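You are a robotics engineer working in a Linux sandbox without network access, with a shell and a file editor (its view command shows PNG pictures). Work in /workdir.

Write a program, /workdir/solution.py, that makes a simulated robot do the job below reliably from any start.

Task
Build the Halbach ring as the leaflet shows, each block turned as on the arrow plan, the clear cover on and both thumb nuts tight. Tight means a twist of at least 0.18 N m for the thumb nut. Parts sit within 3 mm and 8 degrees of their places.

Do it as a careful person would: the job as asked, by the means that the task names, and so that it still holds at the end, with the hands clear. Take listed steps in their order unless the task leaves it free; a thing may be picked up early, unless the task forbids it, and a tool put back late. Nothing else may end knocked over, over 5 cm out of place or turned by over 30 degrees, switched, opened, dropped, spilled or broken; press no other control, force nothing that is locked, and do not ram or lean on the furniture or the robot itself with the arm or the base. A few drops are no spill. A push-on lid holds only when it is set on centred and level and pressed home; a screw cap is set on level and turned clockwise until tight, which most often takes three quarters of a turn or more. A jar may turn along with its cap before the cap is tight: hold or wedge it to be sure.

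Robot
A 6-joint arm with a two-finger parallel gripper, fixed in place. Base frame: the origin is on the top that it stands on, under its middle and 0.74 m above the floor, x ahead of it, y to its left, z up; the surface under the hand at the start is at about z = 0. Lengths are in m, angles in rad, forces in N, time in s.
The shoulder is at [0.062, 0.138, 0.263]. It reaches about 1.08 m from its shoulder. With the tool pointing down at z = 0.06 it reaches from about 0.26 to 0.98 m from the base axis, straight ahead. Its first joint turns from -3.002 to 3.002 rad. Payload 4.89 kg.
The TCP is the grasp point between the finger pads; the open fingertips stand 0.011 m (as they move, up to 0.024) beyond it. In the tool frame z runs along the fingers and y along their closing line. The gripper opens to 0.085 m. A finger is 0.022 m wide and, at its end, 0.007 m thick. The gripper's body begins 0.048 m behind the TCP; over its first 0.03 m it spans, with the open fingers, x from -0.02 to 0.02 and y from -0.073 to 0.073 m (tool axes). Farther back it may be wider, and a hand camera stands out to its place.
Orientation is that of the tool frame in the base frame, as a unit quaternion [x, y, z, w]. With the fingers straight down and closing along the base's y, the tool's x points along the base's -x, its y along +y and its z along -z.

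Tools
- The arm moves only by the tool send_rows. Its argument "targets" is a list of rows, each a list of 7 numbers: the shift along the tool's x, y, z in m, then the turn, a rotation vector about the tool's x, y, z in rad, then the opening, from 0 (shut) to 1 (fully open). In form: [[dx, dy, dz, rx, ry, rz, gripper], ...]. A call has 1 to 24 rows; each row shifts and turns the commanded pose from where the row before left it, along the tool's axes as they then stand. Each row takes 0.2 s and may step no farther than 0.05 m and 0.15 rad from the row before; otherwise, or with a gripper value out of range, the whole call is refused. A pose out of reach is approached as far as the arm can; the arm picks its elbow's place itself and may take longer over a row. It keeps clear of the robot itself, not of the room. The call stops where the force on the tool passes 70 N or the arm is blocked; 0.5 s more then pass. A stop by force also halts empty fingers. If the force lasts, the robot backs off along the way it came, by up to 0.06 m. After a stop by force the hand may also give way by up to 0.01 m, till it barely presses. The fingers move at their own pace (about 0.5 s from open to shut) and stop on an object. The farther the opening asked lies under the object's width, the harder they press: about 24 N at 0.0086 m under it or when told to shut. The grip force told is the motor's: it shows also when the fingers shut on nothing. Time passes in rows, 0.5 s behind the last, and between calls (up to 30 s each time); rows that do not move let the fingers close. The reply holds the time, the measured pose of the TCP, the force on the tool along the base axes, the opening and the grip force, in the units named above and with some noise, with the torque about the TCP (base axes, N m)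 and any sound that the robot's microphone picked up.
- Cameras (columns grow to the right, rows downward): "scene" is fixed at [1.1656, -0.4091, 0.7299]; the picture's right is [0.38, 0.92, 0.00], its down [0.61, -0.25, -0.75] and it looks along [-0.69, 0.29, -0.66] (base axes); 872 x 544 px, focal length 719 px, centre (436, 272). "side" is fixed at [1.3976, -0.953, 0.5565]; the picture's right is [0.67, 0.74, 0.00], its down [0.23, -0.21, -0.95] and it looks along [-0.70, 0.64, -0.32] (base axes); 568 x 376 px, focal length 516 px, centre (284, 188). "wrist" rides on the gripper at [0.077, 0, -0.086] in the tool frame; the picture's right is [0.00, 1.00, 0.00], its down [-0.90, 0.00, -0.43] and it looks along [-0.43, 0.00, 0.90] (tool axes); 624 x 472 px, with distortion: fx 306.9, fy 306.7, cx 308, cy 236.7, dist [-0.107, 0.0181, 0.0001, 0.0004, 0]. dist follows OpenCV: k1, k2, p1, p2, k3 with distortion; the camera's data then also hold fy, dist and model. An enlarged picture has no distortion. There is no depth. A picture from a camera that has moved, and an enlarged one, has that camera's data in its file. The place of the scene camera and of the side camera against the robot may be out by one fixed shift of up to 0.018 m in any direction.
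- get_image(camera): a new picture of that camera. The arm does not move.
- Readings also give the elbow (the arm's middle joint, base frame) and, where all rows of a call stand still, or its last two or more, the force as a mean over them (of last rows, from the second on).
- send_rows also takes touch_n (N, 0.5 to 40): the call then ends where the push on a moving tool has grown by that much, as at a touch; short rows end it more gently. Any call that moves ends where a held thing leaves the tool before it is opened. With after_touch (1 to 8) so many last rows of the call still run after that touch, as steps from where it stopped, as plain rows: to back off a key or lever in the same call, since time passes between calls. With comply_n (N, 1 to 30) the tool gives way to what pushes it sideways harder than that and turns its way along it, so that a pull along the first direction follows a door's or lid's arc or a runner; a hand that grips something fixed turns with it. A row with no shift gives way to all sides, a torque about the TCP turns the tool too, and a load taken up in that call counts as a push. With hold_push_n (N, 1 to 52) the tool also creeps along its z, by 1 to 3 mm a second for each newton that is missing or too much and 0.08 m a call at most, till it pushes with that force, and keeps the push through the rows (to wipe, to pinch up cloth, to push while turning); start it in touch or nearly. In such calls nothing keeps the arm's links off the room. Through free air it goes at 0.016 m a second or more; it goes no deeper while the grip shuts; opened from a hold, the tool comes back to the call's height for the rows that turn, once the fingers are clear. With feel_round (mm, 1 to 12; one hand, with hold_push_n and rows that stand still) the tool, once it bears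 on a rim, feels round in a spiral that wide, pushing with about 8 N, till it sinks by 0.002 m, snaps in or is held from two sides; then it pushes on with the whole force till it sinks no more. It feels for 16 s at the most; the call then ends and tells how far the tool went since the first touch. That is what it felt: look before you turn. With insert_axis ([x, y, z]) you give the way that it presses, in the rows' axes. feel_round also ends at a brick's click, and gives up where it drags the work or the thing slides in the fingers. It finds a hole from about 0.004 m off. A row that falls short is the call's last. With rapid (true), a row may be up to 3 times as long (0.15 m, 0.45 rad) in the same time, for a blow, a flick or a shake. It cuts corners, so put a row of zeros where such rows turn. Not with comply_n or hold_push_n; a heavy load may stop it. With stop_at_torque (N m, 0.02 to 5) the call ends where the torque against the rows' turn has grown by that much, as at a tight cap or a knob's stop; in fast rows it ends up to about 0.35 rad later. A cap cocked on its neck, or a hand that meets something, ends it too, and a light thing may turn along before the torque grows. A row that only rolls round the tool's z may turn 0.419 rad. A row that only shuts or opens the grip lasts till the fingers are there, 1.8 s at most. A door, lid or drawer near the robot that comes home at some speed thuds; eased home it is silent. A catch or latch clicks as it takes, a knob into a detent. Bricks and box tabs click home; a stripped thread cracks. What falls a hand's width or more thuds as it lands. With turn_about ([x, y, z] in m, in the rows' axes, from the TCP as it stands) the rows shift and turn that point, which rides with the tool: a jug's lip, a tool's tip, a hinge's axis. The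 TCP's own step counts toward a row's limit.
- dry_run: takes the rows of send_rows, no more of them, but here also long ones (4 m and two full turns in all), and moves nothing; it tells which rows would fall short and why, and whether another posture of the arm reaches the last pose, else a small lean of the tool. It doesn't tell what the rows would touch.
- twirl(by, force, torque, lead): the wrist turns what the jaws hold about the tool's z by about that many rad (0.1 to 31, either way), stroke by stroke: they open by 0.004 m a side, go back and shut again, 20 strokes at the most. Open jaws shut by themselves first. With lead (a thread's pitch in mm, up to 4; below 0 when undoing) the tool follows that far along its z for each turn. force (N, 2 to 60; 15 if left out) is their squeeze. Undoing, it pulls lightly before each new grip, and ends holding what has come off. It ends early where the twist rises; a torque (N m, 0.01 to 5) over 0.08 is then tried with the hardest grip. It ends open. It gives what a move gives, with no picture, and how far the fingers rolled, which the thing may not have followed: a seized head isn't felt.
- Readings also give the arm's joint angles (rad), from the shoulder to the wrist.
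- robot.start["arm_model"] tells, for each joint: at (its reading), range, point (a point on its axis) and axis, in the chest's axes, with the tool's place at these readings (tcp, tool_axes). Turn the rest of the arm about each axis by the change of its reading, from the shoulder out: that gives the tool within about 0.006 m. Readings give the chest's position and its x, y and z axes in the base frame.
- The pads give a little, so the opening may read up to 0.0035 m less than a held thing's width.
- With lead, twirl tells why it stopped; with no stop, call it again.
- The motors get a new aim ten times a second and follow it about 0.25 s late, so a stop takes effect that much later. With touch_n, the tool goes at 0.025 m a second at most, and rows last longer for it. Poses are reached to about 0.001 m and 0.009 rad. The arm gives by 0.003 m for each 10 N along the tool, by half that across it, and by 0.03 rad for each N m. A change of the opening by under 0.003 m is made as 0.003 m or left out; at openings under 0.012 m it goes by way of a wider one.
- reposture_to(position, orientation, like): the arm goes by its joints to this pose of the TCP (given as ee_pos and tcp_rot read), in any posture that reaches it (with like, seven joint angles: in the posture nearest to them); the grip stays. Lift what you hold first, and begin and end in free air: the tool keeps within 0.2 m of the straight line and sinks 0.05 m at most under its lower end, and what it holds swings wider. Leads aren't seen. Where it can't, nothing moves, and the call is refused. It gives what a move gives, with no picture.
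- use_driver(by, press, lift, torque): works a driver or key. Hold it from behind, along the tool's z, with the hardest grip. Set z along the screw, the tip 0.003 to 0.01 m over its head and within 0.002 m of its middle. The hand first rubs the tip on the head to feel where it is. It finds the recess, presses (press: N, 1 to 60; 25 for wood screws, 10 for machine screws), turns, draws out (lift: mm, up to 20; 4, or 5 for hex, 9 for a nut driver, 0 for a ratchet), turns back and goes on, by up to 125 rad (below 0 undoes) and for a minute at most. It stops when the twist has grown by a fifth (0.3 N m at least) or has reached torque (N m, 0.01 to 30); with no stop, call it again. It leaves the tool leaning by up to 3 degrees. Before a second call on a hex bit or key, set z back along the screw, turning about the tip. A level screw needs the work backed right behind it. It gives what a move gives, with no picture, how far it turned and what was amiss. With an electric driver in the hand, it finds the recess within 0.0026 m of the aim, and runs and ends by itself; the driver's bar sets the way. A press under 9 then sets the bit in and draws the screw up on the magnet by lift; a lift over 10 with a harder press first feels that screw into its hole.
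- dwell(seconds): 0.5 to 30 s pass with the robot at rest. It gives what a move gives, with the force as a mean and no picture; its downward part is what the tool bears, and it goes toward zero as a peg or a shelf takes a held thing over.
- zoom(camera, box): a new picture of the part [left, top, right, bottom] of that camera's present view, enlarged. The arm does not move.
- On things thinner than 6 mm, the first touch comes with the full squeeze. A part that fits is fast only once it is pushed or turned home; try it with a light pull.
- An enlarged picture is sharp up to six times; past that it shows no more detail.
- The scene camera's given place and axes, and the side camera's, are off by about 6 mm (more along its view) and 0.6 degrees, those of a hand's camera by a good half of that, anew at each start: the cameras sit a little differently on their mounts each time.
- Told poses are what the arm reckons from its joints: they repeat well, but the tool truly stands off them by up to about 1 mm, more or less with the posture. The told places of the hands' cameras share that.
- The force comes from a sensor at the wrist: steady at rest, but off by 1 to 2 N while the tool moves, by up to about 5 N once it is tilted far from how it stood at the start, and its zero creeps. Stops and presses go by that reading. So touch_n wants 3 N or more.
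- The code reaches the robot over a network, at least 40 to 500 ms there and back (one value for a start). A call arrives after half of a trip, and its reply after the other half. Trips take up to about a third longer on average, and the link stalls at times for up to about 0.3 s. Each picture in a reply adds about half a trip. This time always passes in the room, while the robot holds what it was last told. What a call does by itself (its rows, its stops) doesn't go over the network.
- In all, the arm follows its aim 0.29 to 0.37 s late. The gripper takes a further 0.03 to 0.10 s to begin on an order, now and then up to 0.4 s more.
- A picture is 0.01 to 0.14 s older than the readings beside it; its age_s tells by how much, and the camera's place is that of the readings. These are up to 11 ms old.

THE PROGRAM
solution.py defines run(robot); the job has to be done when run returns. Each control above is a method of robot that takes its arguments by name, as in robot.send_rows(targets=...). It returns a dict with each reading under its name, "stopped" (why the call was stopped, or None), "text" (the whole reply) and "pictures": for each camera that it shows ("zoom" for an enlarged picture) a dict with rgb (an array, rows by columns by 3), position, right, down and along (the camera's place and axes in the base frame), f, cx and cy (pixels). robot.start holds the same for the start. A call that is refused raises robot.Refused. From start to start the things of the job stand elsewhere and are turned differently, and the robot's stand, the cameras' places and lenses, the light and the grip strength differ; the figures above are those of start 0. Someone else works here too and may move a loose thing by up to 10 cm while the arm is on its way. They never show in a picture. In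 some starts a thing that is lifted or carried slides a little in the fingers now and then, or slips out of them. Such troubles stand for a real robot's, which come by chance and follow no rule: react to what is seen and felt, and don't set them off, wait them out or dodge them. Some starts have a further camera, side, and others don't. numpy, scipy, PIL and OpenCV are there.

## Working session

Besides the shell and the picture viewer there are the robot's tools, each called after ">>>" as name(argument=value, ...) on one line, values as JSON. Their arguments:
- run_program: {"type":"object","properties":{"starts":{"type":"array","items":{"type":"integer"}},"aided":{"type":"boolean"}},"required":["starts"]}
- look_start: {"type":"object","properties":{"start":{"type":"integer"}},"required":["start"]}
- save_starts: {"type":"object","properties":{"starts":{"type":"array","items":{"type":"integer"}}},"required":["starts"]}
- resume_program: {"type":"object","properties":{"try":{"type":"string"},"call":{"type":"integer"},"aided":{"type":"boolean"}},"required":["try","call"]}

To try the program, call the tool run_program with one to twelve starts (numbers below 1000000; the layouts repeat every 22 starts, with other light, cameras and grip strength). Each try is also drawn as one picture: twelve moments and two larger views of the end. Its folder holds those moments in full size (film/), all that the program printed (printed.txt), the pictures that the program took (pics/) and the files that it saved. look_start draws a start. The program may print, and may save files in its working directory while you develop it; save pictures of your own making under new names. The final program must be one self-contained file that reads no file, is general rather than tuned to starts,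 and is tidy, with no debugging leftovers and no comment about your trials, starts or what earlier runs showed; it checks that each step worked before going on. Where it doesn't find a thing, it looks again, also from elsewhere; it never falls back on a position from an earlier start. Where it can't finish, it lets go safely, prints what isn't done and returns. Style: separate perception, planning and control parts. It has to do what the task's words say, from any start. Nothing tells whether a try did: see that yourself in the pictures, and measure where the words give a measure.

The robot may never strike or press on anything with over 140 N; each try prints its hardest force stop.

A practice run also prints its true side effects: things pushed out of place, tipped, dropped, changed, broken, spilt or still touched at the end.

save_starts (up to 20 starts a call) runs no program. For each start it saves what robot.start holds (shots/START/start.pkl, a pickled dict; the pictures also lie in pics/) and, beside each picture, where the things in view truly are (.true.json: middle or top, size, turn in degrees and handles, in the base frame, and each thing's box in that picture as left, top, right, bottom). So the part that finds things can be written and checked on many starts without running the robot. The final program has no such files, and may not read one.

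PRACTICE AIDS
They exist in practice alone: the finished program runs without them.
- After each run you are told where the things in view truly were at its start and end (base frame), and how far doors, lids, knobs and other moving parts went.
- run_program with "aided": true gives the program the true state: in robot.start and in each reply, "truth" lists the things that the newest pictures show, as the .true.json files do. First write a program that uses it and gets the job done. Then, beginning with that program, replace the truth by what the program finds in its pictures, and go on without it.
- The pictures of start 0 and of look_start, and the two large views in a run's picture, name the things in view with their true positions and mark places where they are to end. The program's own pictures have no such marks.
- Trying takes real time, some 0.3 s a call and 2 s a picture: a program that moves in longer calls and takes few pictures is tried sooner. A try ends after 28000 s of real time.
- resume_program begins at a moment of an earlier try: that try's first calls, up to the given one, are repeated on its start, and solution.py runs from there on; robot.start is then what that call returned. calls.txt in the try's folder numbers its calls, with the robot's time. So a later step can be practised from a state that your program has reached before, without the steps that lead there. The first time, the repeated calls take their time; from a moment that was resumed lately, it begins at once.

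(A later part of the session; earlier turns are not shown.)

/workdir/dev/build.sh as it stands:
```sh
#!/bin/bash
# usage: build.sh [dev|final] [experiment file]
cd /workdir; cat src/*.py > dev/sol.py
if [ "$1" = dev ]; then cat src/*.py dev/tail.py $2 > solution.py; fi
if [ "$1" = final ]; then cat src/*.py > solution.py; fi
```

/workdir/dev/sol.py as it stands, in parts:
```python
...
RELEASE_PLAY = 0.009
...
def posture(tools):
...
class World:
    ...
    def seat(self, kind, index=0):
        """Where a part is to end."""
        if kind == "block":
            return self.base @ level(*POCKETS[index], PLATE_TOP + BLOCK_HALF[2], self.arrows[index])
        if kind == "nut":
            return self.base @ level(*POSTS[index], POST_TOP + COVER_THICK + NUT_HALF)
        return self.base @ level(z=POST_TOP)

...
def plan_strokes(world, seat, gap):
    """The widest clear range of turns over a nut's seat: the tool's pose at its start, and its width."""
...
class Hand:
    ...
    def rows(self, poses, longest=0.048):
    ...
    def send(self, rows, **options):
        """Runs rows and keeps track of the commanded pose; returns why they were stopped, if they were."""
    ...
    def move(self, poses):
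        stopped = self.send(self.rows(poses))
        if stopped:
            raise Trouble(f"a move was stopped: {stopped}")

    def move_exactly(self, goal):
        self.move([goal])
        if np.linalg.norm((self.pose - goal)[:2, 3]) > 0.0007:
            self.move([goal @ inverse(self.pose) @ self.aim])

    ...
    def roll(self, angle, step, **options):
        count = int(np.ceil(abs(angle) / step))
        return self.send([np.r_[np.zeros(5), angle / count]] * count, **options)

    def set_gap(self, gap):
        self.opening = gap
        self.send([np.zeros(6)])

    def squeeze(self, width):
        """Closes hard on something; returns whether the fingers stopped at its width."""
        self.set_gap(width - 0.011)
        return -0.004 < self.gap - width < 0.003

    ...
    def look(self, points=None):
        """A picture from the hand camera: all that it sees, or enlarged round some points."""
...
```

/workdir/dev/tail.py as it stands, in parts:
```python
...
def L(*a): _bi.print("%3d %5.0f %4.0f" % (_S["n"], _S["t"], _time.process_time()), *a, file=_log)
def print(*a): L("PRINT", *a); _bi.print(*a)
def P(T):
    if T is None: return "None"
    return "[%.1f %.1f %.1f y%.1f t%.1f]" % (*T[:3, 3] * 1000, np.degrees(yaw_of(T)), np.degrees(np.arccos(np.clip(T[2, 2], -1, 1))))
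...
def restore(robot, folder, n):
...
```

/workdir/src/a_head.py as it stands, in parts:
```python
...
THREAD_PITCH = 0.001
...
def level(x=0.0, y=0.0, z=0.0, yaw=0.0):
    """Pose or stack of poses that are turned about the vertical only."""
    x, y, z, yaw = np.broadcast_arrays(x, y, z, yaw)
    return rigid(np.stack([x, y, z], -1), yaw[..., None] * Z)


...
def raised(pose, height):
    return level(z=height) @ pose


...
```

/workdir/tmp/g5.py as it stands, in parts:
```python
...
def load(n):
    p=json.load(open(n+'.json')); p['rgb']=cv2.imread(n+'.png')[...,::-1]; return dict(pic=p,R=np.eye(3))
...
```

```bash
cd /workdir; cat src/b_see.py | sed -n 330,620p
```

```text
    return find_print(view, LEAFLET_PRINT, guesses[facing], tries=6)


def find_base(view, boards):
    guesses = stripe_guesses(view, (*STRIPE_MIDDLE, PLATE_TOP), STRIPE_HALF[0])
    return find_print(view, BASE_PRINT, [pose for pose in guesses if not behind_board(view, boards, pose[:3, 3])])


def grey_gains(view, base):
    """Colour gains under which the base's plate and ring come out grey."""
    points = carry(base, np.concatenate([points for layer, points in BASE_PRINT if layer != "yellow"]))
    colours = np.stack([view.read(view.smooth[..., channel], points) for channel in range(3)], 1)
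    colours = colours[(colours.min(1) > 25) & (colours.max(1) < 245)]
    return np.median(colours[:, 1:2] / colours, axis=0) if len(colours) > 10 else np.ones(3)


def behind_board(view, boards, point, margin=0.0):
    """Whether the line of sight to a point goes through a board's face."""
    for board, half in boards:
        eye, end = carry(inverse(board_face(board)), np.array([view.eye, point]))
        if eye[2] * end[2] < 0:
            hit = eye + (end - eye) * eye[2] / (eye[2] - end[2])
            if abs(hit[0]) < half + margin and hit[1] < BOARD_LENGTH + margin:
                return True
    return False


def read_plan(view, plan):
    """The arrow's direction in each pocket, and how plainly the least plain one shows."""
    half = grid((0.008, 0.016), (-0.019, -0.016, 0.016, 0.019), [0])
    quarters = np.arange(4) * np.pi / 2
    directions, plainness = [], []
    for spot in PLAN_DISC + PLAN_SQUARE_RADIUS * unit(POCKETS):
        halves = carry(board_face(plan) @ level(*spot, 0, quarters), half)
        rating = view.read(view.red, halves).mean(1) * np.roll(view.read(view.blue, halves).mean(1), 2)
        directions.append(quarters[rating.argmax()])
        plainness.append(np.diff(np.sort(rating))[-1])
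    return np.array(directions), min(plainness)


def calibrate(sightings, mount, base):
    """The hand camera's true pose on the tool, from the base as seen with the tool in several poses.

    Each sighting holds the tool's pose and the base's pose in the camera's frame.
    """
    marks = np.r_[circle((0, 0), RING_RADIUS, RING_TOP, 8), rectangle(STRIPE_MIDDLE, STRIPE_HALF, PLATE_TOP)]

    def bearings(pose):
        points = carry(pose, marks)
        return (points[:, :2] / points[:, 2:]).ravel()

    def solution(values):
        return nudged(mount, values[:6]), nudged(base, [*values[6:8], 0, 0, 0, values[8]])

    def misfit(values):
        new_mount, new_base = solution(values)
        misses = [bearings(inverse(tool @ new_mount) @ new_base) - bearings(seen) for tool, seen in sightings]
        return np.r_[np.concatenate(misses) / 0.002, values[:3] / 0.005, values[3:6] / 0.008]

    result = least_squares(misfit, np.zeros(9), loss="soft_l1", x_scale=0.001)
    return (*solution(result.x), 0.002 * np.median(abs(result.fun[:-6])))


# ---- Blocks and nuts: solids, matched by the colours of their skin ----

@dataclass
class Solid:
    """Skin samples (point and normal, area, colour layer) and the ways in which a part can rest."""
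    rows: np.ndarray
    areas: np.ndarray
    colours: np.ndarray
    layers: tuple
    mask: str
    rests: list


def block_solid():
    rows, areas, colours = [], [], []
    for index, (face, half) in enumerate(block_faces()):
        points = carry(face, patch((0, 0), half, 0.0, (10, 10) if index == 0 else (6, 6)))
        arrow = [index == 0 and cv2.pointPolygonTest(ARROW.astype(np.float32), tuple(point[:2]), False) > 0
                 for point in points]
        rows.append(np.stack([points, np.broadcast_to(face[:3, 2], points.shape)], 1))
        areas.append(np.full(len(points), 4 * half.prod() / len(points)))
        colours.append(np.where(arrow, 2, points[:, 0] < 0))
    rests = [level(z=np.linalg.norm(face[:3, 3]), yaw=np.arange(24) * np.pi / 12) @ rigid(turn=-turn_of(face))
             for face, _ in block_faces()]
    return Solid(*map(np.concatenate, (rows, areas, colours)), ("red", "blue", "unpainted"), "painted", rests)


def nut_solid():
    rim = np.concatenate([circle((0, 0), NUT_RADIUS, z, 20) for z in NUT_HALF * np.array([-0.8, -0.3, 0.3, 0.8])])
    end = np.concatenate([circle((0, 0), radius, NUT_HALF, count) for radius, count in ((0.006, 12), (0.0095, 18), (0.012, 24))])
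    points = np.r_[rim, end, -end]
    normals = np.r_[unit(rim * (1, 1, 0)), np.tile(Z, (len(end), 1)), np.tile(-Z, (len(end), 1))]
    areas = np.r_[np.full(len(rim), 4 * np.pi * NUT_RADIUS * NUT_HALF / len(rim)),
                  np.full(2 * len(end), np.pi * NUT_RADIUS ** 2 / len(end))]
    rests = [level(z=[NUT_HALF]), level(z=NUT_RADIUS, yaw=np.arange(12) * np.pi / 12) @ rigid(turn=np.pi / 2 * X)]
    return Solid(np.stack([points, normals], 1), areas, np.zeros(len(points), int), ("yellow",), "yellow", rests)


SOLIDS = {"block": block_solid(), "nut": nut_solid()}


def rate_skin(view, solid, poses, hidden=None):
    """For each pose: the area in pixels that has the right colour, and the area that shows."""
    points = carry(poses, solid.rows[:, 0])
    sight = view.eye - points
    facing = (solid.rows[:, 1] @ np.swapaxes(poses[..., :3, :3], -1, -2) * sight).sum(-1)
    areas = solid.areas * np.maximum(facing, 0) * view.focal ** 2 / np.maximum(view.local(points)[..., 2], 1e-3) ** 3
    if hidden is not None:
        areas = areas * ~hidden(points)
    right = sum((areas[..., solid.colours == index] * view.read(getattr(view, layer), points[..., solid.colours == index, :])).sum(-1)
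                for index, layer in enumerate(solid.layers))
    return right, areas.sum(-1)


def skin_rating(view, solid, hidden=None):
    """A rating that grows with the area a pose explains and falls with the area it gets wrong."""
    def rate(poses):
        right, shown = rate_skin(view, solid, poses, hidden)
        return 2 * right - shown
    return rate


def wipe(mask, view, points):
    """Clears the outline of a set of points from a mask."""
    if (view.local(points)[:, 2] > 0.01).all():
        outline = cv2.convexHull(view.project(points).astype(np.float32))
        cv2.fillConvexPoly(mask, np.rint(outline).astype(np.int32), 0)


def outline_of(part):
    return carry(part.pose, 1.15 * EDGES[part.kind][:, 0])


def match_solid(view, kind, pixel, base):
    """The resting pose that explains the colours round a pixel best, and the share that it gets right."""
    solid = SOLIDS[kind]

    def buried(points):
        return points[..., 2] < ground_height(base, points) - 0.001

    def share_of(pose):
        right, shown = rate_skin(view, solid, pose, buried)
        return right / max(shown, 1e-6)

    rate = skin_rating(view, solid, buried)
    highest = ground_height(base, view.on_level(pixel, 0.03) + grid((-0.02, 0.02), (-0.02, 0.02), [0])).max()
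    floors = [height for height in (0, PLATE_TOP, RING_TOP) if height <= highest]
    offsets = level(*grid((-0.004, 0, 0.004), (-0.004, 0, 0.004)).T)
    found = []
    for (index, rest), floor in itertools.product(enumerate(solid.rests), floors):
        spot = view.on_level(pixel, floor + rest[0, 2, 3])
        poses = (level(*spot[:2], floor) @ offsets[:, None] @ rest).reshape(-1, 4, 4)
        rating, pose = best_climb(rate, poses, (0.002, 0.002, 0, 0, 0, 0.1 * (len(rest) > 1)), tries=1)
        found.append((rating * (1.0 if index == 0 else 0.85), pose))
        if kind == "block" and index == highest == 0 and share_of(pose) > 0.9:
            break
    pose = max(found, key=lambda match: match[0])[1]
    return pose, share_of(pose)


def find_solids(view, kind, base, boards, built, within):
    """All loose blocks or nuts that show; `within` tells whether a place is worth a look."""
    mask = (getattr(view, SOLIDS[kind].mask) > 0.5).astype(np.uint8)
    for part in built:
        if part.kind == kind:
            wipe(mask, view, outline_of(part))
    if kind == "nut" and base is not None:
        wipe(mask, view, carry(base, rectangle(STRIPE_MIDDLE, np.add(STRIPE_HALF, 0.003), PLATE_TOP)))
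    parts = []
    for pixels in sorted(blobs(cv2.morphologyEx(mask, cv2.MORPH_CLOSE, np.ones((5, 5)))), key=len, reverse=True):
        spot = view.on_level(pixels.mean(0), 0.012)
        size = 0.02 * view.scale(spot)
        if not within(spot) or behind_board(view, boards, spot, 0.01) or len(pixels) > 12 * size ** 2:
            continue
        blob = np.zeros(mask.shape, np.float32)
        blob[pixels[:, 1], pixels[:, 0]] = 1
        for _ in range(3):
            if (blob * mask).sum() < 0.35 * size ** 2:
                break
            pixel = cv2.minMaxLoc(cv2.GaussianBlur(blob * mask, (0, 0), 0.4 * size))[3]
            pose, share = match_solid(view, kind, pixel, base)
            part = Part(kind, pose, np.linalg.norm(pose[:3, 3] - view.eye))
            wipe(mask, view, outline_of(part))
            crowded = view.read(blob * mask, circle(pose[:2, 3], 0.024, pose[2, 3])).mean()
            if share > 0.62 and crowded < (0.1 if kind == "nut" else 0.5):
                parts.append(part)
    return parts


# ---- The cover: a faint blue tint inside its outline ----

def rate_cover(view, poses, band):
    """Share of the outline where the tint steps up as it does at the cover's rim."""
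    points, outward = cover_outline()
    points = points + COVER_THICK / 2 * Z
    inner = view.read(view.tint, carry(poses, points - band * outward), np.nan)
    outer = view.read(view.tint, carry(poses, points + band * outward), np.nan)
    step = np.nan_to_num(inner - outer)
    return (ramp(step, 0.01, 0.04) * ramp(step, 0.22, 0.14)).mean(-1)


def find_cover(view, base, boards, within):
    """The cover, where it lies level on the table or on the base, or None."""
    stride = max(4, int(0.012 * view.focal / view.eye[2]))
    spots = view.on_level(grid(*[np.arange(0, size, stride) for size in view.size]), COVER_THICK)
    spots = spots[within(spots)]
    inner = view.read(view.tint, spots[:, None] + circle((0, 0), 0.06, count=16), np.nan)
    outer = view.read(view.tint, spots[:, None] + circle((0, 0), 0.115, count=16), np.nan)
    step = np.nan_to_num(inner - outer)
    rating = (ramp(step, 0.01, 0.04) * ramp(step, 0.22, 0.14)).mean(-1)
    found = []
    while len(found) < 6 and len(rating) and rating.max() > 0.25:
        spot = spots[rating.argmax()]
        rating[np.linalg.norm(spots - spot, axis=1) < 0.06] = 0
        if behind_board(view, boards, spot):
            continue
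        near_base = base is not None and np.linalg.norm(spot[:2] - base[:2, 3]) < 0.16
        for height in (0.0, POST_TOP) if near_base else (0.0,):
            middle = view.on_level(view.project(spot), height)
            x, y, yaw = grid(*[np.arange(-2, 3) * 0.012] * 2, np.arange(12) * np.pi / 12).T
            pose = best_climb(lambda poses: rate_cover(view, poses, 0.012), level(middle[0] + x, middle[1] + y, height, yaw),
                              (0.005, 0.005, 0, 0, 0, 0.08), tries=1)[1]
            band = max(0.003, 2.5 / view.scale(middle))
            found.append(climb(lambda poses: rate_cover(view, poses, band), pose, (0.003, 0.003, 0, 0, 0, 0.04)))
    rating, pose = max(found, key=lambda match: match[0], default=(0.0, None))
    return Part("cover", pose, np.linalg.norm(pose[:3, 3] - view.eye)) if rating > 0.55 else None


# ---- Close measurements ----

ON_TABLE = (0.003, 0.003, 0.0002, 0.002, 0.002, 0.1)
ANYHOW = (0.003, 0.003, 0.003, 0.1, 0.1, 0.1)
IN_HAND = {"block": (0.003, 0.0005, 0.003, 0.01, 0.1, 0.02), "nut": (0.003, 0.0005, 0.003, 0.01, 0.05, 0.0),
           "cover": (0.003, 0.0005, 0.003, 0.02, 0.1, 0.1)}


def edges_of(kind, base):
    """A part's edge model, and a test for those of its points that are sunk into the base."""
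    return EDGES[kind], lambda points: points[..., 2] < ground_height(base, points) - 0.001


def measure_loose(view, part, base):
    """A closer fit of a part that was found in the picture, and the share of its edges that were met."""
    edges, buried = edges_of(part.kind, base)
    pose, share = fit_edges(view, edges, part.pose, ON_TABLE, 0.002, hidden=buried)
    if share < 0.55:
        free_pose, free_share = fit_edges(view, edges, part.pose, ANYHOW, 0.004, hidden=buried)
        if free_share > share + 0.15:
            pose, share = free_pose, free_share
    return Part(part.kind, pose, part.range), share


def measure_held(view, held, hidden):
    """Where a part sits in the tool's frame, and the share of its edges that were met."""
    axes = view.tool[:3, :3]
    expected = view.tool @ held.pose
    is_cover = held.kind == "cover"

    def fit(pose):
        return fit_edges(view, EDGES[held.kind], pose, IN_HAND[held.kind], 0.0015, axes, hidden if is_cover else None)

    fits = [fit(expected)]
    if fits[0][1] < 0.7:
        shifts = np.arange(-3, 4) * 0.003
        turns = np.arange(-3, 4) * 0.1
        rate = (lambda poses: rate_cover(view, poses, 0.0025)) if is_cover else skin_rating(view, SOLIDS[held.kind])
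        poses = nudged(expected, grid(shifts, [0], shifts, [0], turns, turns[1:-1] / 2 if is_cover else [0]), axes)
        for start in (expected, *poses[np.argsort(-rate(poses))[:3]]):
            fits.append(fit(climb(rate, start, (0.002, 0, 0.002, 0, 0.05, 0.02 * is_cover), axes)[1]))
    pose, share = max(fits, key=lambda found: found[1])
    return inverse(view.tool) @ pose, share


def measure_seated(view, kind, seat, base, hidden):
    """How far a part stands off its seat and is turned against it, and whether it shows there at all."""
    edges, buried = edges_of(kind, base)
    spread = (0.001, 0.001, 0.003, 0.03, 0.03, 0.03 * (kind != "nut"))
    pose, share = fit_edges(view, edges, seat, spread, 0.002, hidden=lambda points: buried(points) | hidden(points))
    if kind == "cover":
        return pose, share > 0.3 and rate_cover(view, pose, 0.003) > 0.35
    solid = SOLIDS[kind]
    right, shown = rate_skin(view, solid, pose, lambda points: carry(inverse(pose), points)[..., 2] < HANDLING[kind].top - 1e-4)
    return pose, share > 0.3 and right > 0.75 * shown
```

```bash
cd /workdir; sed -n 470,600p runs/013_start13/log.txt | cut -c1-250
```

```text
224   287   33        dry would fall short: row 5, 6, 7, 8, 9, 10, 11 (row 5: the arm would meet the robot's body; short by 0.033 m and 0.192 rad; no clear posture reaches the 
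224   287   33   reaches -> False
225   287   33        dry would fall short: row 10, 11, 12, 13, 14, 15, 16, 17, 18 (row 10: the arm would meet the robot's body; short by 0.02 m and 0.035 rad; no clear posture
225   287   33   reaches -> False
226   287   33        dry would fall short: row 9, 10, 11, 12, 13, 14, 15, 16, 17, 18, 19 (row 9: the arm would meet the robot's body; short by 0.026 m and 0.07 rad; no clear p
226   287   33   reaches -> False
227   287   33        dry would fall short: row 6, 7, 8, 9, 10, 11 (row 6: the arm would meet the robot's body; short by 0.066 m and 0.192 rad; no clear posture reaches the las
227   287   33   reaches -> False
227   287   33   choose_grasp  cover[-222.9 -304.3 0.0 y143.7 t0.0] -> (grasp[-222.7 -304.1 27.9 y38.7 t169.7]SHIFT[0.0 0.0 0.0 y0.0 t0.0] n21)
228   294   33        send_rows 21  [ 111.1 -357.5  137.8] q7 -0.04 F [-0.5, 0.4, -1.0] Tz -0.01 gap 0.056 0.0  
229   294   33        zoom
229   294   34   map n(506,-415) n(677,-134)
229   294   34 > search_parts  cover
230   294   34        get_image
230   294   34   find_base -> (0.992 [428.9 -242.1 0.0 y30.1 t0.0])
230   294   34   map n(506,-415) n(677,-134) c(759,-412)
231   294   34        dry every row is in reach
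231   294   34   reaches -> True
231   294   34   choose_grasp  cover[759.1 -411.7 0.0 y123.4 t0.0] -> (grasp[759.1 -411.7 30.0 y-146.6 t180.0] n22)
232   300   34        send_rows 22  [787.7 -58.7 122.2] q7 -0.83 F [-1.1, -3.4, 1.5] Tz 0.07 gap 0.0808 0.2 stopped in row 20: the force on the tool passed its limit at 75 N (the readings are from after the stop); the  
232   300   34 PRINT Setback: a move was stopped: stopped in row 20: the force on the tool passed its limit at 75 N (the readings are from after the stop); the commanded pose is now the measured one.
232   300   34 > recover 
233   301   34        send_rows 3  [758.8 -70.5 238.9] q7 -0.68 F [-0.9, 0.2, -0.6] Tz -0.01 gap 0.0853 0.1  
234   301   34        zoom
234   301   35   map n(506,-415) n(677,-134) c(759,-412)
234   301   35 > fit  cover
234   301   35   choose_grasp  cover[759.1 -411.7 0.0 y123.4 t0.0] -> (grasp[759.1 -411.7 30.0 y-146.6 t180.0] n9)
235   304   35        send_rows 9  [ 758.4 -411.4  104.3] q7 -1.28 F [-0.2, 0.2, -0.5] Tz -0.01 gap 0.062 0.1  
236   304   35        zoom
236   304   35   map n(506,-415) n(677,-134) c(759,-407)
236   304   35   measure_loose  cover[759.2 -407.2 0.0 y122.3 t0.0] [428.3 -243.6 0.0 y29.9 t0.0] -> (cover[758.2 -407.4 0.4 y122.3 t0.1] 0.9264)
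236   304   35   choose_grasp  cover[758.2 -407.4 0.4 y122.3 t0.1] -> (grasp[758.1 -407.4 30.4 y-147.7 t179.9] ([758.1 -407.4 105.4 y-147.7 t179.9]))
237   306   35        send_rows 2  [ 757.  -407.4   57.7] q7 -1.26 F [-0.4, -0.4, -0.3] Tz 0.02 gap 0.062 0.2  
238   308   35        send_rows 7 {'touch_n': 4.0} [ 757.3 -407.3   29.4] q7 -1.26 F [-0.5, -0.1, 0.1] Tz 0.02 gap 0.062 0.1  
239   309   35        send_rows 1  [ 757.3 -407.4   29.5] q7 -1.26 F [-0.7, 0.2, 0.5] Tz 0.01 gap 0.0447 22.0  
240   313   35        send_rows 15  [ 427.6 -243.2  106.3] q7 0.16 F [-0.2, -0.2, -1.6] Tz -0.01 gap 0.0447 23.3  
241   313   35        zoom
241   313   35     base fit [428.2 -243.4 0.1 y30.0 t0.0] 0.66
241   313   35   track_base   -> True
241   313   35   measure_held  cover[0.0 0.0 30.0 y90.0 t180.0]  -> ([-0.4 0.2 29.4 y90.0 t180.0] 0.8652)
241   313   35 > lower_onto  [428.2 -243.4 46.0 y30.0 t0.0] 0.012 0.003
242   314   35        send_rows 1  [ 428.  -243.2  106.6] q7 0.16 F [-0.1, -0.2, -1.8] Tz 0.0 gap 0.0447 22.8  
243   315   35        send_rows 1  [ 427.7 -242.8   91.7] q7 0.15 F [0.0, 0.2, -1.5] Tz 0.01 gap 0.0447 22.5  
244   317   35        send_rows 5 {'touch_n': 4.0} [ 427.7 -243.4   75.5] q7 0.15 F [-0.1, -0.7, -1.7] Tz 0.02 gap 0.0447 22.8 stopped in row 5: the force on the tool changed by as much as was asked; the commanded pose now lies on the ro 
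244   317   35   lower_onto -> True
245   318   35        send_rows 1  [ 427.7 -243.4   75.5] q7 0.15 F [-0.4, -0.5, -0.5] Tz 0.02 gap 0.0545 0.0  
246   319   35        send_rows 2  [ 427.2 -242.6  150.5] q7 0.15 F [-0.6, -0.5, -1.0] Tz -0.01 gap 0.0545 0.0  
246   319   35 > locate_base 
247   320   35        send_rows 1  [ 429.2 -245.1  170.1] q7 0.29 F [-0.4, -0.8, -1.1] Tz 0.0 gap 0.0545 0.0  
248   320   35        zoom
248   320   35     base fit [428.3 -243.4 -0.1 y29.9 t0.0] 0.68
248   320   35   track_base   -> True
248   320   35   locate_base -> 
248   320   35   measure_seated  cover [428.3 -243.4 46.0 y29.9 t0.0] [428.3 -243.4 0.0 y29.9 t0.0]  -> ([427.8 -243.5 46.2 y30.0 t0.2] True)
248   320   35   is_seated   cover 0 -> True
248   320   35 > fit  nut
248   320   36   choose_grasp  nut[506.4 -414.9 8.0 y0.0 t0.0] -> (grasp[506.4 -414.9 27.3 y157.5 t180.0] n8)
249   323   36        send_rows 8  [ 505.9 -414.9  101.9] q7 -0.58 F [-0.7, 0.1, -0.3] Tz 0.01 gap 0.0405 0.0  
250   323   36        zoom
250   323   36   map n(677,-134) n(509,-414)
250   323   36   measure_loose  nut[508.7 -413.8 8.0 y0.0 t0.0] [428.3 -243.4 0.0 y29.9 t0.0] -> (nut[508.2 -413.9 8.0 y-0.0 t0.0] 0.7717)
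250   323   36   choose_grasp  nut[508.2 -413.9 8.0 y-0.0 t0.0] -> (grasp[508.2 -413.9 27.3 y157.5 t180.0] n5)
251   325   36        send_rows 2  [ 507.5 -414.    55.2] q7 -0.57 F [-0.7, -0.5, -0.4] Tz 0.01 gap 0.0405 0.0  
252   327   36        send_rows 7 {'touch_n': 4.0} [ 507.4 -413.6   27. ] q7 -0.57 F [-0.2, 0.3, 0.0] Tz 0.01 gap 0.0405 0.0  
253   328   36        send_rows 1  [ 507.4 -413.5   27. ] q7 -0.57 F [0.0, 0.5, 0.2] Tz 0.0 gap 0.0255 22.7  
254   331   36        send_rows 13  [ 508.9 -196.1  107.7] q7 -1.60 F [-1.0, -0.8, -0.8] Tz 0.01 gap 0.0255 22.7  
255   331   36        zoom
255   331   36     base fit [427.5 -241.7 0.3 y29.9 t0.0] 0.72
255   331   36   track_base   -> True
256   331   36        zoom
256   331   36   measure_held  nut[0.0 -0.0 19.3 y157.5 t180.0]  -> ([-2.4 0.0 20.3 y157.5 t178.3] 0.6915)
256   331   36 > lower_onto  [509.0 -194.9 59.0 y74.9 t0.0] 0.007 0.0063
257   333   36        send_rows 1  [ 507.4 -196.5  107.8] q7 -1.59 F [-0.4, -0.1, -0.8] Tz 0.0 gap 0.0255 23.2  
258   334   36        send_rows 1  [ 507.4 -196.1   90.1] q7 -1.58 F [0.0, 0.0, -1.1] Tz 0.01 gap 0.0255 22.6  
259   335   36        send_rows 4 {'touch_n': 4.0} [ 508.1 -196.    84.1] q7 -1.58 F [-0.3, 1.1, -0.6] Tz 0.0 gap 0.0255 22.8 stopped in row 4: the force on the tool changed by as much as was asked; the commanded pose now lies on the ro 
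259   335   36   lower_onto -> True
259   335   36 > start_thread  1
260   340   36        send_rows 24 {'hold_push_n': 4, 'stop_at_torque': 0.12} [ 508.8 -194.7   83.1] q7 1.75 F [-3.0, -0.3, 3.7] Tz 0.03 gap 0.0255 23.5  
261   343   36        send_rows 8 {'hold_push_n': 4, 'stop_at_torque': 0.12} [ 509.1 -195.3   82.9] q7 2.88 F [-1.8, -1.2, 3.1] Tz 0.03 gap 0.0255 23.2  
262   344   36        send_rows 2 {'touch_n': 4.0} [ 509.1 -195.4   82.9] q7 2.88 F [-1.0, -0.5, -0.2] Tz -0.01 gap 0.0255 22.9 stopped in row 2: the force on the tool changed by as much as was asked; the commanded pose now lies on the ro 
262   344   36   start_thread -> True
262   344   36 > tighten  1
262   344   36 exit
```

View /workdir/runs/013_start13/film.png

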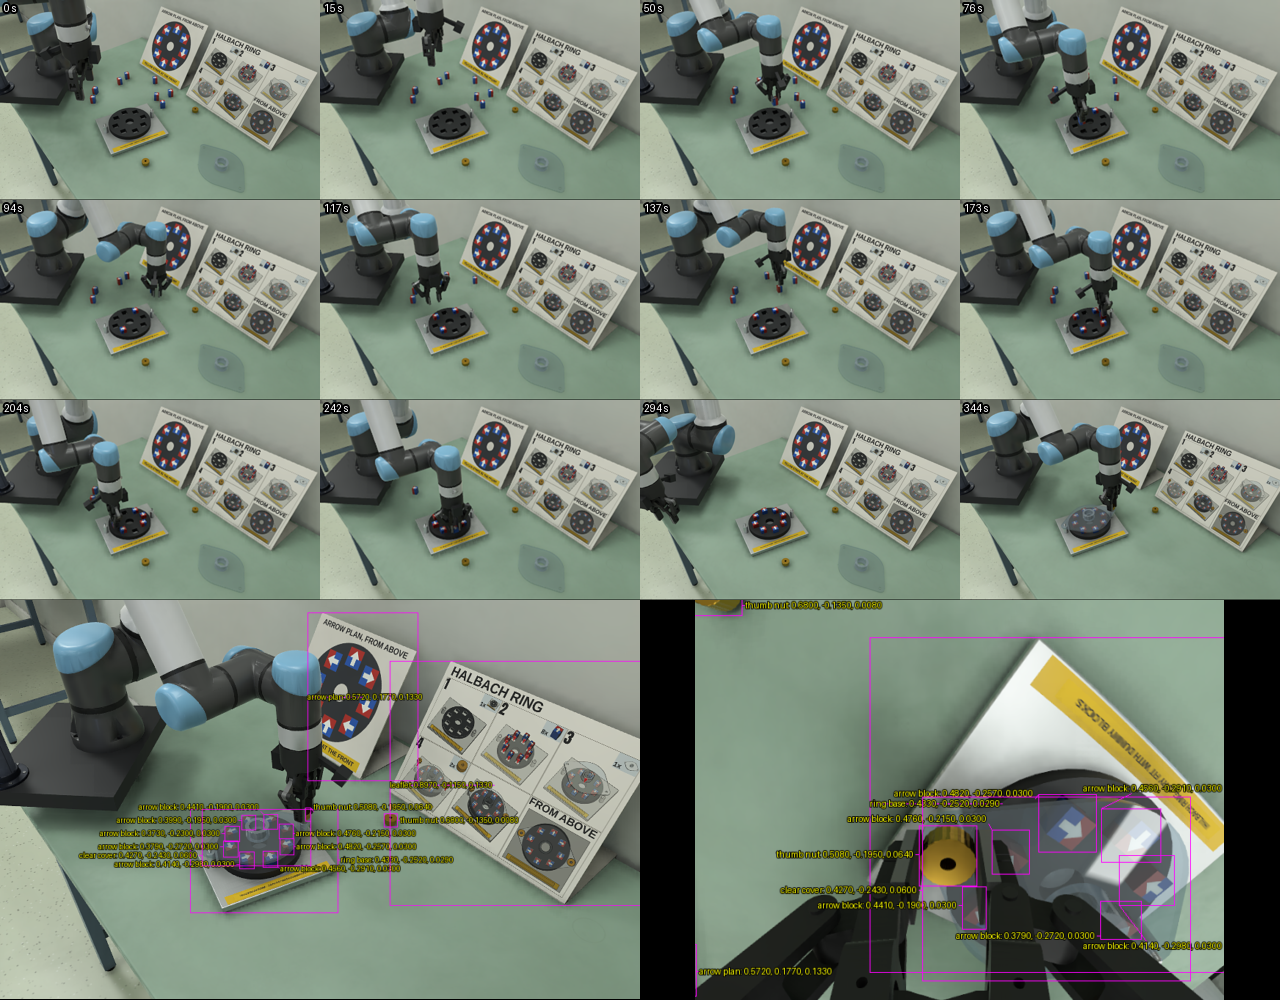

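```bash
cd /workdir; sed -n 222,236p runs/013_start13/calls.txt | cut -c1-700; grep -n "map" runs/013_start13/log.txt | head -8 | cut -c1-260; sed -n 440,470p runs/013_start13/log.txt | cut -c1-220; ls runs/013_start13/pics | head -30
```

```text
222 290.7 s dry_run
223 290.8 s dry_run
224 290.9 s dry_run
225 291.0 s dry_run
226 291.1 s dry_run
227 291.2 s dry_run
228 294.1 s send_rows
229 294.1 s zoom
230 294.3 s get_image
231 295.1 s dry_run
232 299.6 s send_rows
233 301.0 s send_rows
234 301.1 s zoom
235 304.0 s send_rows
236 304.2 s zoom
78: 21    34   10   map b(249,-105) b(242,-41) b(546,-119) b(577,-40) b(518,-68) b(501,55) b(338,36) b(364,84) n(506,-415) n(682,-138)
79: 21    34   11   map b(249,-105) b(242,-41) n(506,-415) n(682,-138) b(366,84) b(340,36) b(502,55) b(518,-69) b(577,-40) b(546,-119) c(757,-413)
80: 21    34   11   map b(242,-41) n(506,-415) b(366,84) b(340,36) b(502,55) b(518,-69) b(577,-40) b(249,-104) b(546,-119) n(681,-138) c(756,-413)
81: 21    34   13   map b(242,-41) n(506,-415) b(366,84) b(340,36) b(249,-104) b(546,-119) n(681,-138) b(577,-39) b(501,56) b(518,-68) c(-223,-304)
86: 23    43   14   map b(242,-41) n(506,-415) b(366,84) b(340,36) b(249,-104) b(501,56) c(-223,-304) b(542,-116) b(514,-66) b(573,-37) n(677,-134)
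113: 38    67   15   map b(242,-41) n(506,-415) b(366,84) b(340,36) b(249,-104) b(501,56) c(-223,-304) b(514,-66) n(677,-134) b(544,-116)
140: 53    88   16   map b(242,-41) n(506,-415) b(366,84) b(340,36) b(249,-104) c(-223,-304) n(677,-134) b(515,-67) b(498,57)
152: 60    96   17   map n(506,-415) b(366,84) c(-223,-304) n(677,-134) b(498,57) b(247,-103) b(241,-40) b(336,38) b(493,-15)
209   287   32        dry would fall short: row 10, 11, 12, 13, 14, 15, 16, 17, 18, 19 (row 10: the arm would meet the robot's body; short by 0.024 m and 0.07 rad; no clear pos
209   287   32   reaches -> False
210   287   32        dry would fall short: row 7, 8, 9, 10, 11, 12 (row 7: the arm would meet the robot's body; short by 0.05 m and 0.227 rad; no clear posture reaches the las
210   287   32   reaches -> False
211   287   32        dry would fall short: row 10, 11, 12, 13, 14, 15, 16, 17, 18, 19 (row 10: the arm would meet the robot's body; short by 0.024 m and 0.0 rad; no clear post
211   287   32   reaches -> False
212   287   32        dry would fall short: row 10, 11, 12, 13, 14, 15, 16, 17, 18, 19 (row 10: the arm would meet the robot's body; short by 0.024 m and 0.035 rad; no clear po
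212   287   32   reaches -> False
213   287   32        dry would fall short: row 11, 12, 13, 14, 15, 16, 17, 18, 19, 20 (row 11: the arm would meet the robot's body; short by 0.033 m and 0.122 rad; no clear po
213   287   32   reaches -> False
214   287   32        dry would fall short: row 10, 11, 12, 13, 14, 15, 16, 17, 18, 19 (row 10: the arm would meet the robot's body; short by 0.024 m and 0.017 rad; no clear po
214   287   32   reaches -> False
215   287   33        dry would fall short: row 8, 9, 10, 11, 12, 13, 14, 15, 16, 17, 18, 19 (row 8: the arm would meet the robot's body; short by 0.021 m and 0.052 rad; no cle
215   287   33   reaches -> False
216   287   33        dry would fall short: row 6, 7, 8, 9, 10, 11 (row 6: the arm would meet the robot's body; short by 0.023 m and 0.07 rad; no clear posture reaches the last
216   287   33   reaches -> False
217   287   33        dry would fall short: row 8, 9, 10, 11, 12, 13, 14, 15, 16, 17, 18, 19 (row 8: the arm would meet the robot's body; short by 0.016 m and 0.035 rad; no cle
217   287   33   reaches -> False
218   287   33        dry would fall short: row 11, 12, 13, 14, 15, 16, 17, 18, 19, 20 (row 11: the arm would meet the robot's body; short by 0.016 m and 0.052 rad; no clear po
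218   287   33   reaches -> False
219   287   33        dry would fall short: row 9, 10, 11, 12, 13, 14, 15, 16, 17, 18, 19 (row 9: the arm would meet the robot's body; short by 0.042 m and 0.052 rad; no clear 
219   287   33   reaches -> False
220   287   33        dry would fall short: row 8, 9, 10, 11, 12, 13, 14, 15, 16, 17, 18 (row 8: the arm would meet the robot's body; short by 0.004 m and 0.0 rad; no clear pos
220   287   33   reaches -> False
221   287   33        dry would fall short: row 7, 8, 9, 10, 11, 12, 13 (row 7: the arm would meet the robot's body; short by 0.021 m and 0.087 rad; no clear posture reaches th
221   287   33   reaches -> False
222   287   33        dry would fall short: row 7, 8, 9, 10, 11, 12, 13, 14 (row 7: the arm would meet the robot's body; short by 0.036 m and 0.192 rad; no clear posture reache
222   287   33   reaches -> False
223   287   33        dry would fall short: row 9, 10, 11, 12, 13, 14, 15, 16, 17, 18 (row 9: the arm would meet the robot's body; short by 0.015 m and 0.017 rad; no clear post
223   287   33   reaches -> False
224   287   33        dry would fall short: row 5, 6, 7, 8, 9, 10, 11 (row 5: the arm would meet the robot's body; short by 0.033 m and 0.192 rad; no clear posture reaches the 
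000_scene.json
000_scene.png
000_side.json
000_side.png
000_wrist.json
000_wrist.png
002_scene.json
002_scene.png
003_side.json
003_side.png
005_zoom.json
005_zoom.png
008_zoom.json
008_zoom.png
010_zoom.json
010_zoom.png
013_zoom.json
013_zoom.png
015_zoom.json
015_zoom.png
018_zoom.json
018_zoom.png
020_zoom.json
020_zoom.png
023_zoom.json
023_zoom.png
025_zoom.json
025_zoom.png
028_zoom.json
028_zoom.png
```

```bash
cd /workdir; cat dev/truth.py; cat tmp/t2.py; cat tmp/mont.py; ls tmp | head -100
```

```text
import json,pickle,numpy as np
def things(s):
    th={}
    for c in ['scene','wrist','side']:
        try: t=json.load(open(f'/workdir/shots/{s}/pics/000_{c}.true.json'))['things']
        except FileNotFoundError: continue
        for x in t: th.setdefault((x['name'],tuple(x['centre'])),x)
    return list(th.values())
def start(s): return pickle.load(open(f'/workdir/shots/{s}/start.pkl','rb'))
ALL=[0,1,2,3,4,5,6,7,8,9,10,11,13,14,15,16,17,18,19]
MORE=[22,23,24,25,26,27,28,29,30,32,33,35,36,37,38,39,40,41]
def named(s,n): return [t for t in things(s) if t["name"]==n]
import sys,time,pickle; sys.path[:0]=['dev','tmp']
from t1 import *
NAMES={'block':'arrow block','nut':'thumb nut','cover':'clear cover'}
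def report(v,s,boards,base,shift=np.zeros(2),tol=.03):
    out=''
    for kind in NAMES:
        t0=time.time()
        if kind=='cover': f=find_cover(v,base,boards,within); f=[f] if f else []
        else: f=find_solids(v,kind,base,boards,[],within)
        tr=[t for t in named(s,NAMES[kind]) if v.shows(np.array(t['centre']))]; ok=0; fp=[]; es=[0]; ys=[0]; lying=0
        for p in f:
            d=[np.linalg.norm(p.pose[:2,3]-shift-t['centre'][:2]) for t in tr]
            if d and min(d)<tol:
                ok+=1; es.append(min(d)*1000); t=tr[int(np.argmin(d))]
                if p.pose[2,2]<.9 or p.pose[2,3]>.02: lying+=1
                elif kind=='block': ys.append(abs(np.degrees(wrapped(yaw_of(p.pose)-np.radians(t['yaw']+90)))))
                elif kind=='cover': ys.append(abs(np.degrees(wrapped(2*(yaw_of(p.pose)-np.radians(t['yaw'])))/2)))
            else: fp.append(np.round(p.pose[:3,3],2).tolist())
        out+=' | %s %d/%d e%.0f y%.0f%s%s %.1fs'%(kind[0],ok,len(tr),max(es),max(ys),' ly%d'%lying if lying else '',' FP%s'%fp if fp else '',time.time()-t0)
    return out
def setup(v):
    rp,plan=find_plan(v); boards=[]
    if rp>.6:
        rl,leaf=find_leaflet(v); boards=[(plan,.15),(leaf,.21)]
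    return boards,find_base(v,boards)[1]
if __name__=='__main__':
  for s in [0,4,5,14,16,23,24,27,36,37]:
    st=start(s); v=View(st['pictures']['scene'],told_camera(st['pictures']['scene'])); boards,base=setup(v)
    v=View(v.picture,v.camera,grey_gains(v,base)); print(s,report(v,s,boards,base,(base-tbase(s))[:2,3]))
  for s in [0,2,3,6,14,16]:
    d=pickle.load(open(f'runs/011_start{s}/shots.pkl','rb')); st=start(s); v=View(st['pictures']['scene'],told_camera(st['pictures']['scene'])); boards,base=setup(v)
    for x in d['shots']:
        if x['tag'] in('base1','base2'): continue
        v=View(x['pic'],told_camera(x['pic']))
        if x['tag']=='high':
            base=find_base(v,boards)[1]; g=grey_gains(v,base); boards=[(find_print(v,P,[b],1)[1],h) for (b,h),P in zip(boards,(PLAN_PRINT,LEAFLET_PRINT))]
        v=View(v.picture,v.camera,g)
        if x['tag']=='high' or s in(6,14): print(s,x['tag'],report(v,s,boards,base))
import cv2, numpy as np, sys
def mont(files,cols,w,out):
    ims=[]
    for f in files:
        im=cv2.imread(f) if isinstance(f,str) else f
        h=int(im.shape[0]*w/im.shape[1]); im=cv2.resize(im,(w,h),interpolation=cv2.INTER_AREA if w<im.shape[1] else cv2.INTER_CUBIC)
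        if isinstance(f,str): cv2.putText(im,f[-32:],(3,14),0,0.45,(0,255,255),1)
        ims.append(im)
    H=max(i.shape[0] for i in ims)
    ims=[np.pad(i,((0,H-i.shape[0]),(0,0),(0,0))) for i in ims]
    while len(ims)%cols: ims.append(np.zeros_like(ims[0]))
    cv2.imwrite(out,np.vstack([np.hstack(ims[i:i+cols]) for i in range(0,len(ims),cols)]))
if __name__=='__main__':
    mont(sys.argv[4:],int(sys.argv[1]),int(sys.argv[2]),sys.argv[3])
board30.png
board42.png
c1.py
c2.py
g1.py
g2.py
g3.py
g4.py
g5.py
g6.py
l.py
log.txt
m1.png
m2.png
mont.py
states.pkl
t1.py
t2.py
v1.py
v2.py
v3.py
v4.py
v5.py
v6.py
x.pkl
```

```bash
cd /workdir; cat > tmp/e1.py <<'EOF'

def experiment(robot):
    job = restore(robot, "013_start13", 261)
    hand, world = job.hand, job.world
    hand.aim = hand.pose
    width = hand.held_width
    nut = level(*(hand.pose @ hand.held.pose)[:3, 3])
    nut[:2, 3] = world.seat("nut", 1)[:2, 3]
    hand.held = None
    for stroke in range(12):
        start, span = plan_strokes(world, nut, width + RELEASE_PLAY)
        L("stroke", stroke, P(start), span)
        hand.set_gap(width + RELEASE_PLAY)
        hand.roll(posture(start).roll - posture(hand.aim).roll, 0.41)
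        hand.move_exactly(start)
        hand.squeeze(width)
        r0 = posture(hand.pose).roll
        stopped = hand.roll(span, 0.41, stop_at_torque=0.1)
        nut = raised(nut, -THREAD_PITCH * (posture(hand.pose).roll - r0) / 2 / np.pi)
        if stopped:
            L(hand.reading["text"])
            break
    for i in range(6):
        hand.roll(0.03, 0.03)
    hand.roll(0.3, 0.03, stop_at_torque=0.05); L(hand.reading["text"])
    hand.roll(0.1, 0.02)
    r = robot.dwell(seconds=1); L(r["text"])
    hand.set_gap(width + RELEASE_PLAY)
    r = robot.dwell(seconds=1); L(r["text"])
    hand.squeeze(width)
    hand.roll(0.3, 0.02, stop_at_torque=0.19); L(hand.reading["text"])
    hand.set_gap(width + RELEASE_PLAY)
    hand.move([raised(hand.aim, 0.2)])
    hand.look()
    goal = hand.aim.copy(); goal[:3, 3] = (0.1, -0.15, 0.25)
    hand.send(hand.rows([goal])); L(hand.reading["text"]); L(P(hand.aim), P(hand.pose))
    hand.send([np.zeros(6)]); L(hand.reading["text"])
EOF
dev/build.sh dev tmp/e1.py; python - <<'EOF'
import pickle
f=open('/workdir/runs/013_start13/states.pkl','rb'); ks=[]
import sys; sys.path.insert(0,'/workdir/dev')
try:
    while True: ks.append(pickle.load(f)[0])
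except EOFError: print(ks[-3:])
EOF
tail -3 runs/013_start13/calls.txt
```

```text
[259, 260, 261]
260 340.5 s send_rows
261 342.8 s send_rows
262 344.1 s send_rows
```

>>> resume_program(try="013_start13", call=262, aided=true)

```text
start 13: the program ran to its end; ended at 438 s after 50 calls; force stops 1, the hardest at 75 N; side effects: none; picture: runs/014_start13/film.png
truly, at the start (base frame, m): ring base middle [0.433, -0.252, 0.029], turned 31.0 degrees; arrow block middle [0.544, -0.117, 0.016], turned 14.0 degrees; arrow block middle [0.241, -0.044, 0.016], turned 81.0 degrees; arrow block middle [0.516, -0.068, 0.016], turned -90.0 degrees; arrow block middle [0.497, 0.056, 0.016], turned -75.0 degrees; arrow block middle [0.335, 0.035, 0.016], turned 118.0 degrees; arrow block middle [0.36, 0.083, 0.016], turned -67.0 degrees; arrow block middle [0.574, -0.038, 0.016], turned -75.0 degrees; arrow block middle [0.248, -0.107, 0.016], turned 95.0 degrees; clear cover middle [0.758, -0.408, 0.014], turned -57.0 degrees; thumb nut middle [0.508, -0.414, 0.008], turned -105.0 degrees; thumb nut middle [0.68, -0.135, 0.008], turned 125.0 degrees
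truly, at the end (base frame, m): ring base middle [0.409, -0.27, 0.029], turned 29.0 degrees; arrow block middle [0.39, -0.316, 0.03], turned -61.0 degrees; arrow block middle [0.377, -0.213, 0.03], turned 29.0 degrees; arrow block middle [0.351, -0.247, 0.03], turned 120.0 degrees; arrow block middle [0.453, -0.234, 0.03], turned -151.0 degrees; arrow block middle [0.458, -0.277, 0.03], turned 119.0 degrees; arrow block middle [0.356, -0.289, 0.03], turned -150.0 degrees; arrow block middle [0.419, -0.208, 0.03], turned -61.0 degrees; arrow block middle [0.432, -0.311, 0.03], turned 30.0 degrees; clear cover middle [0.404, -0.262, 0.06], turned -150.0 degrees; thumb nut middle [0.486, -0.215, 0.059], turned -42.0 degrees; thumb nut middle [0.68, -0.135, 0.008], turned 125.0 degrees
```

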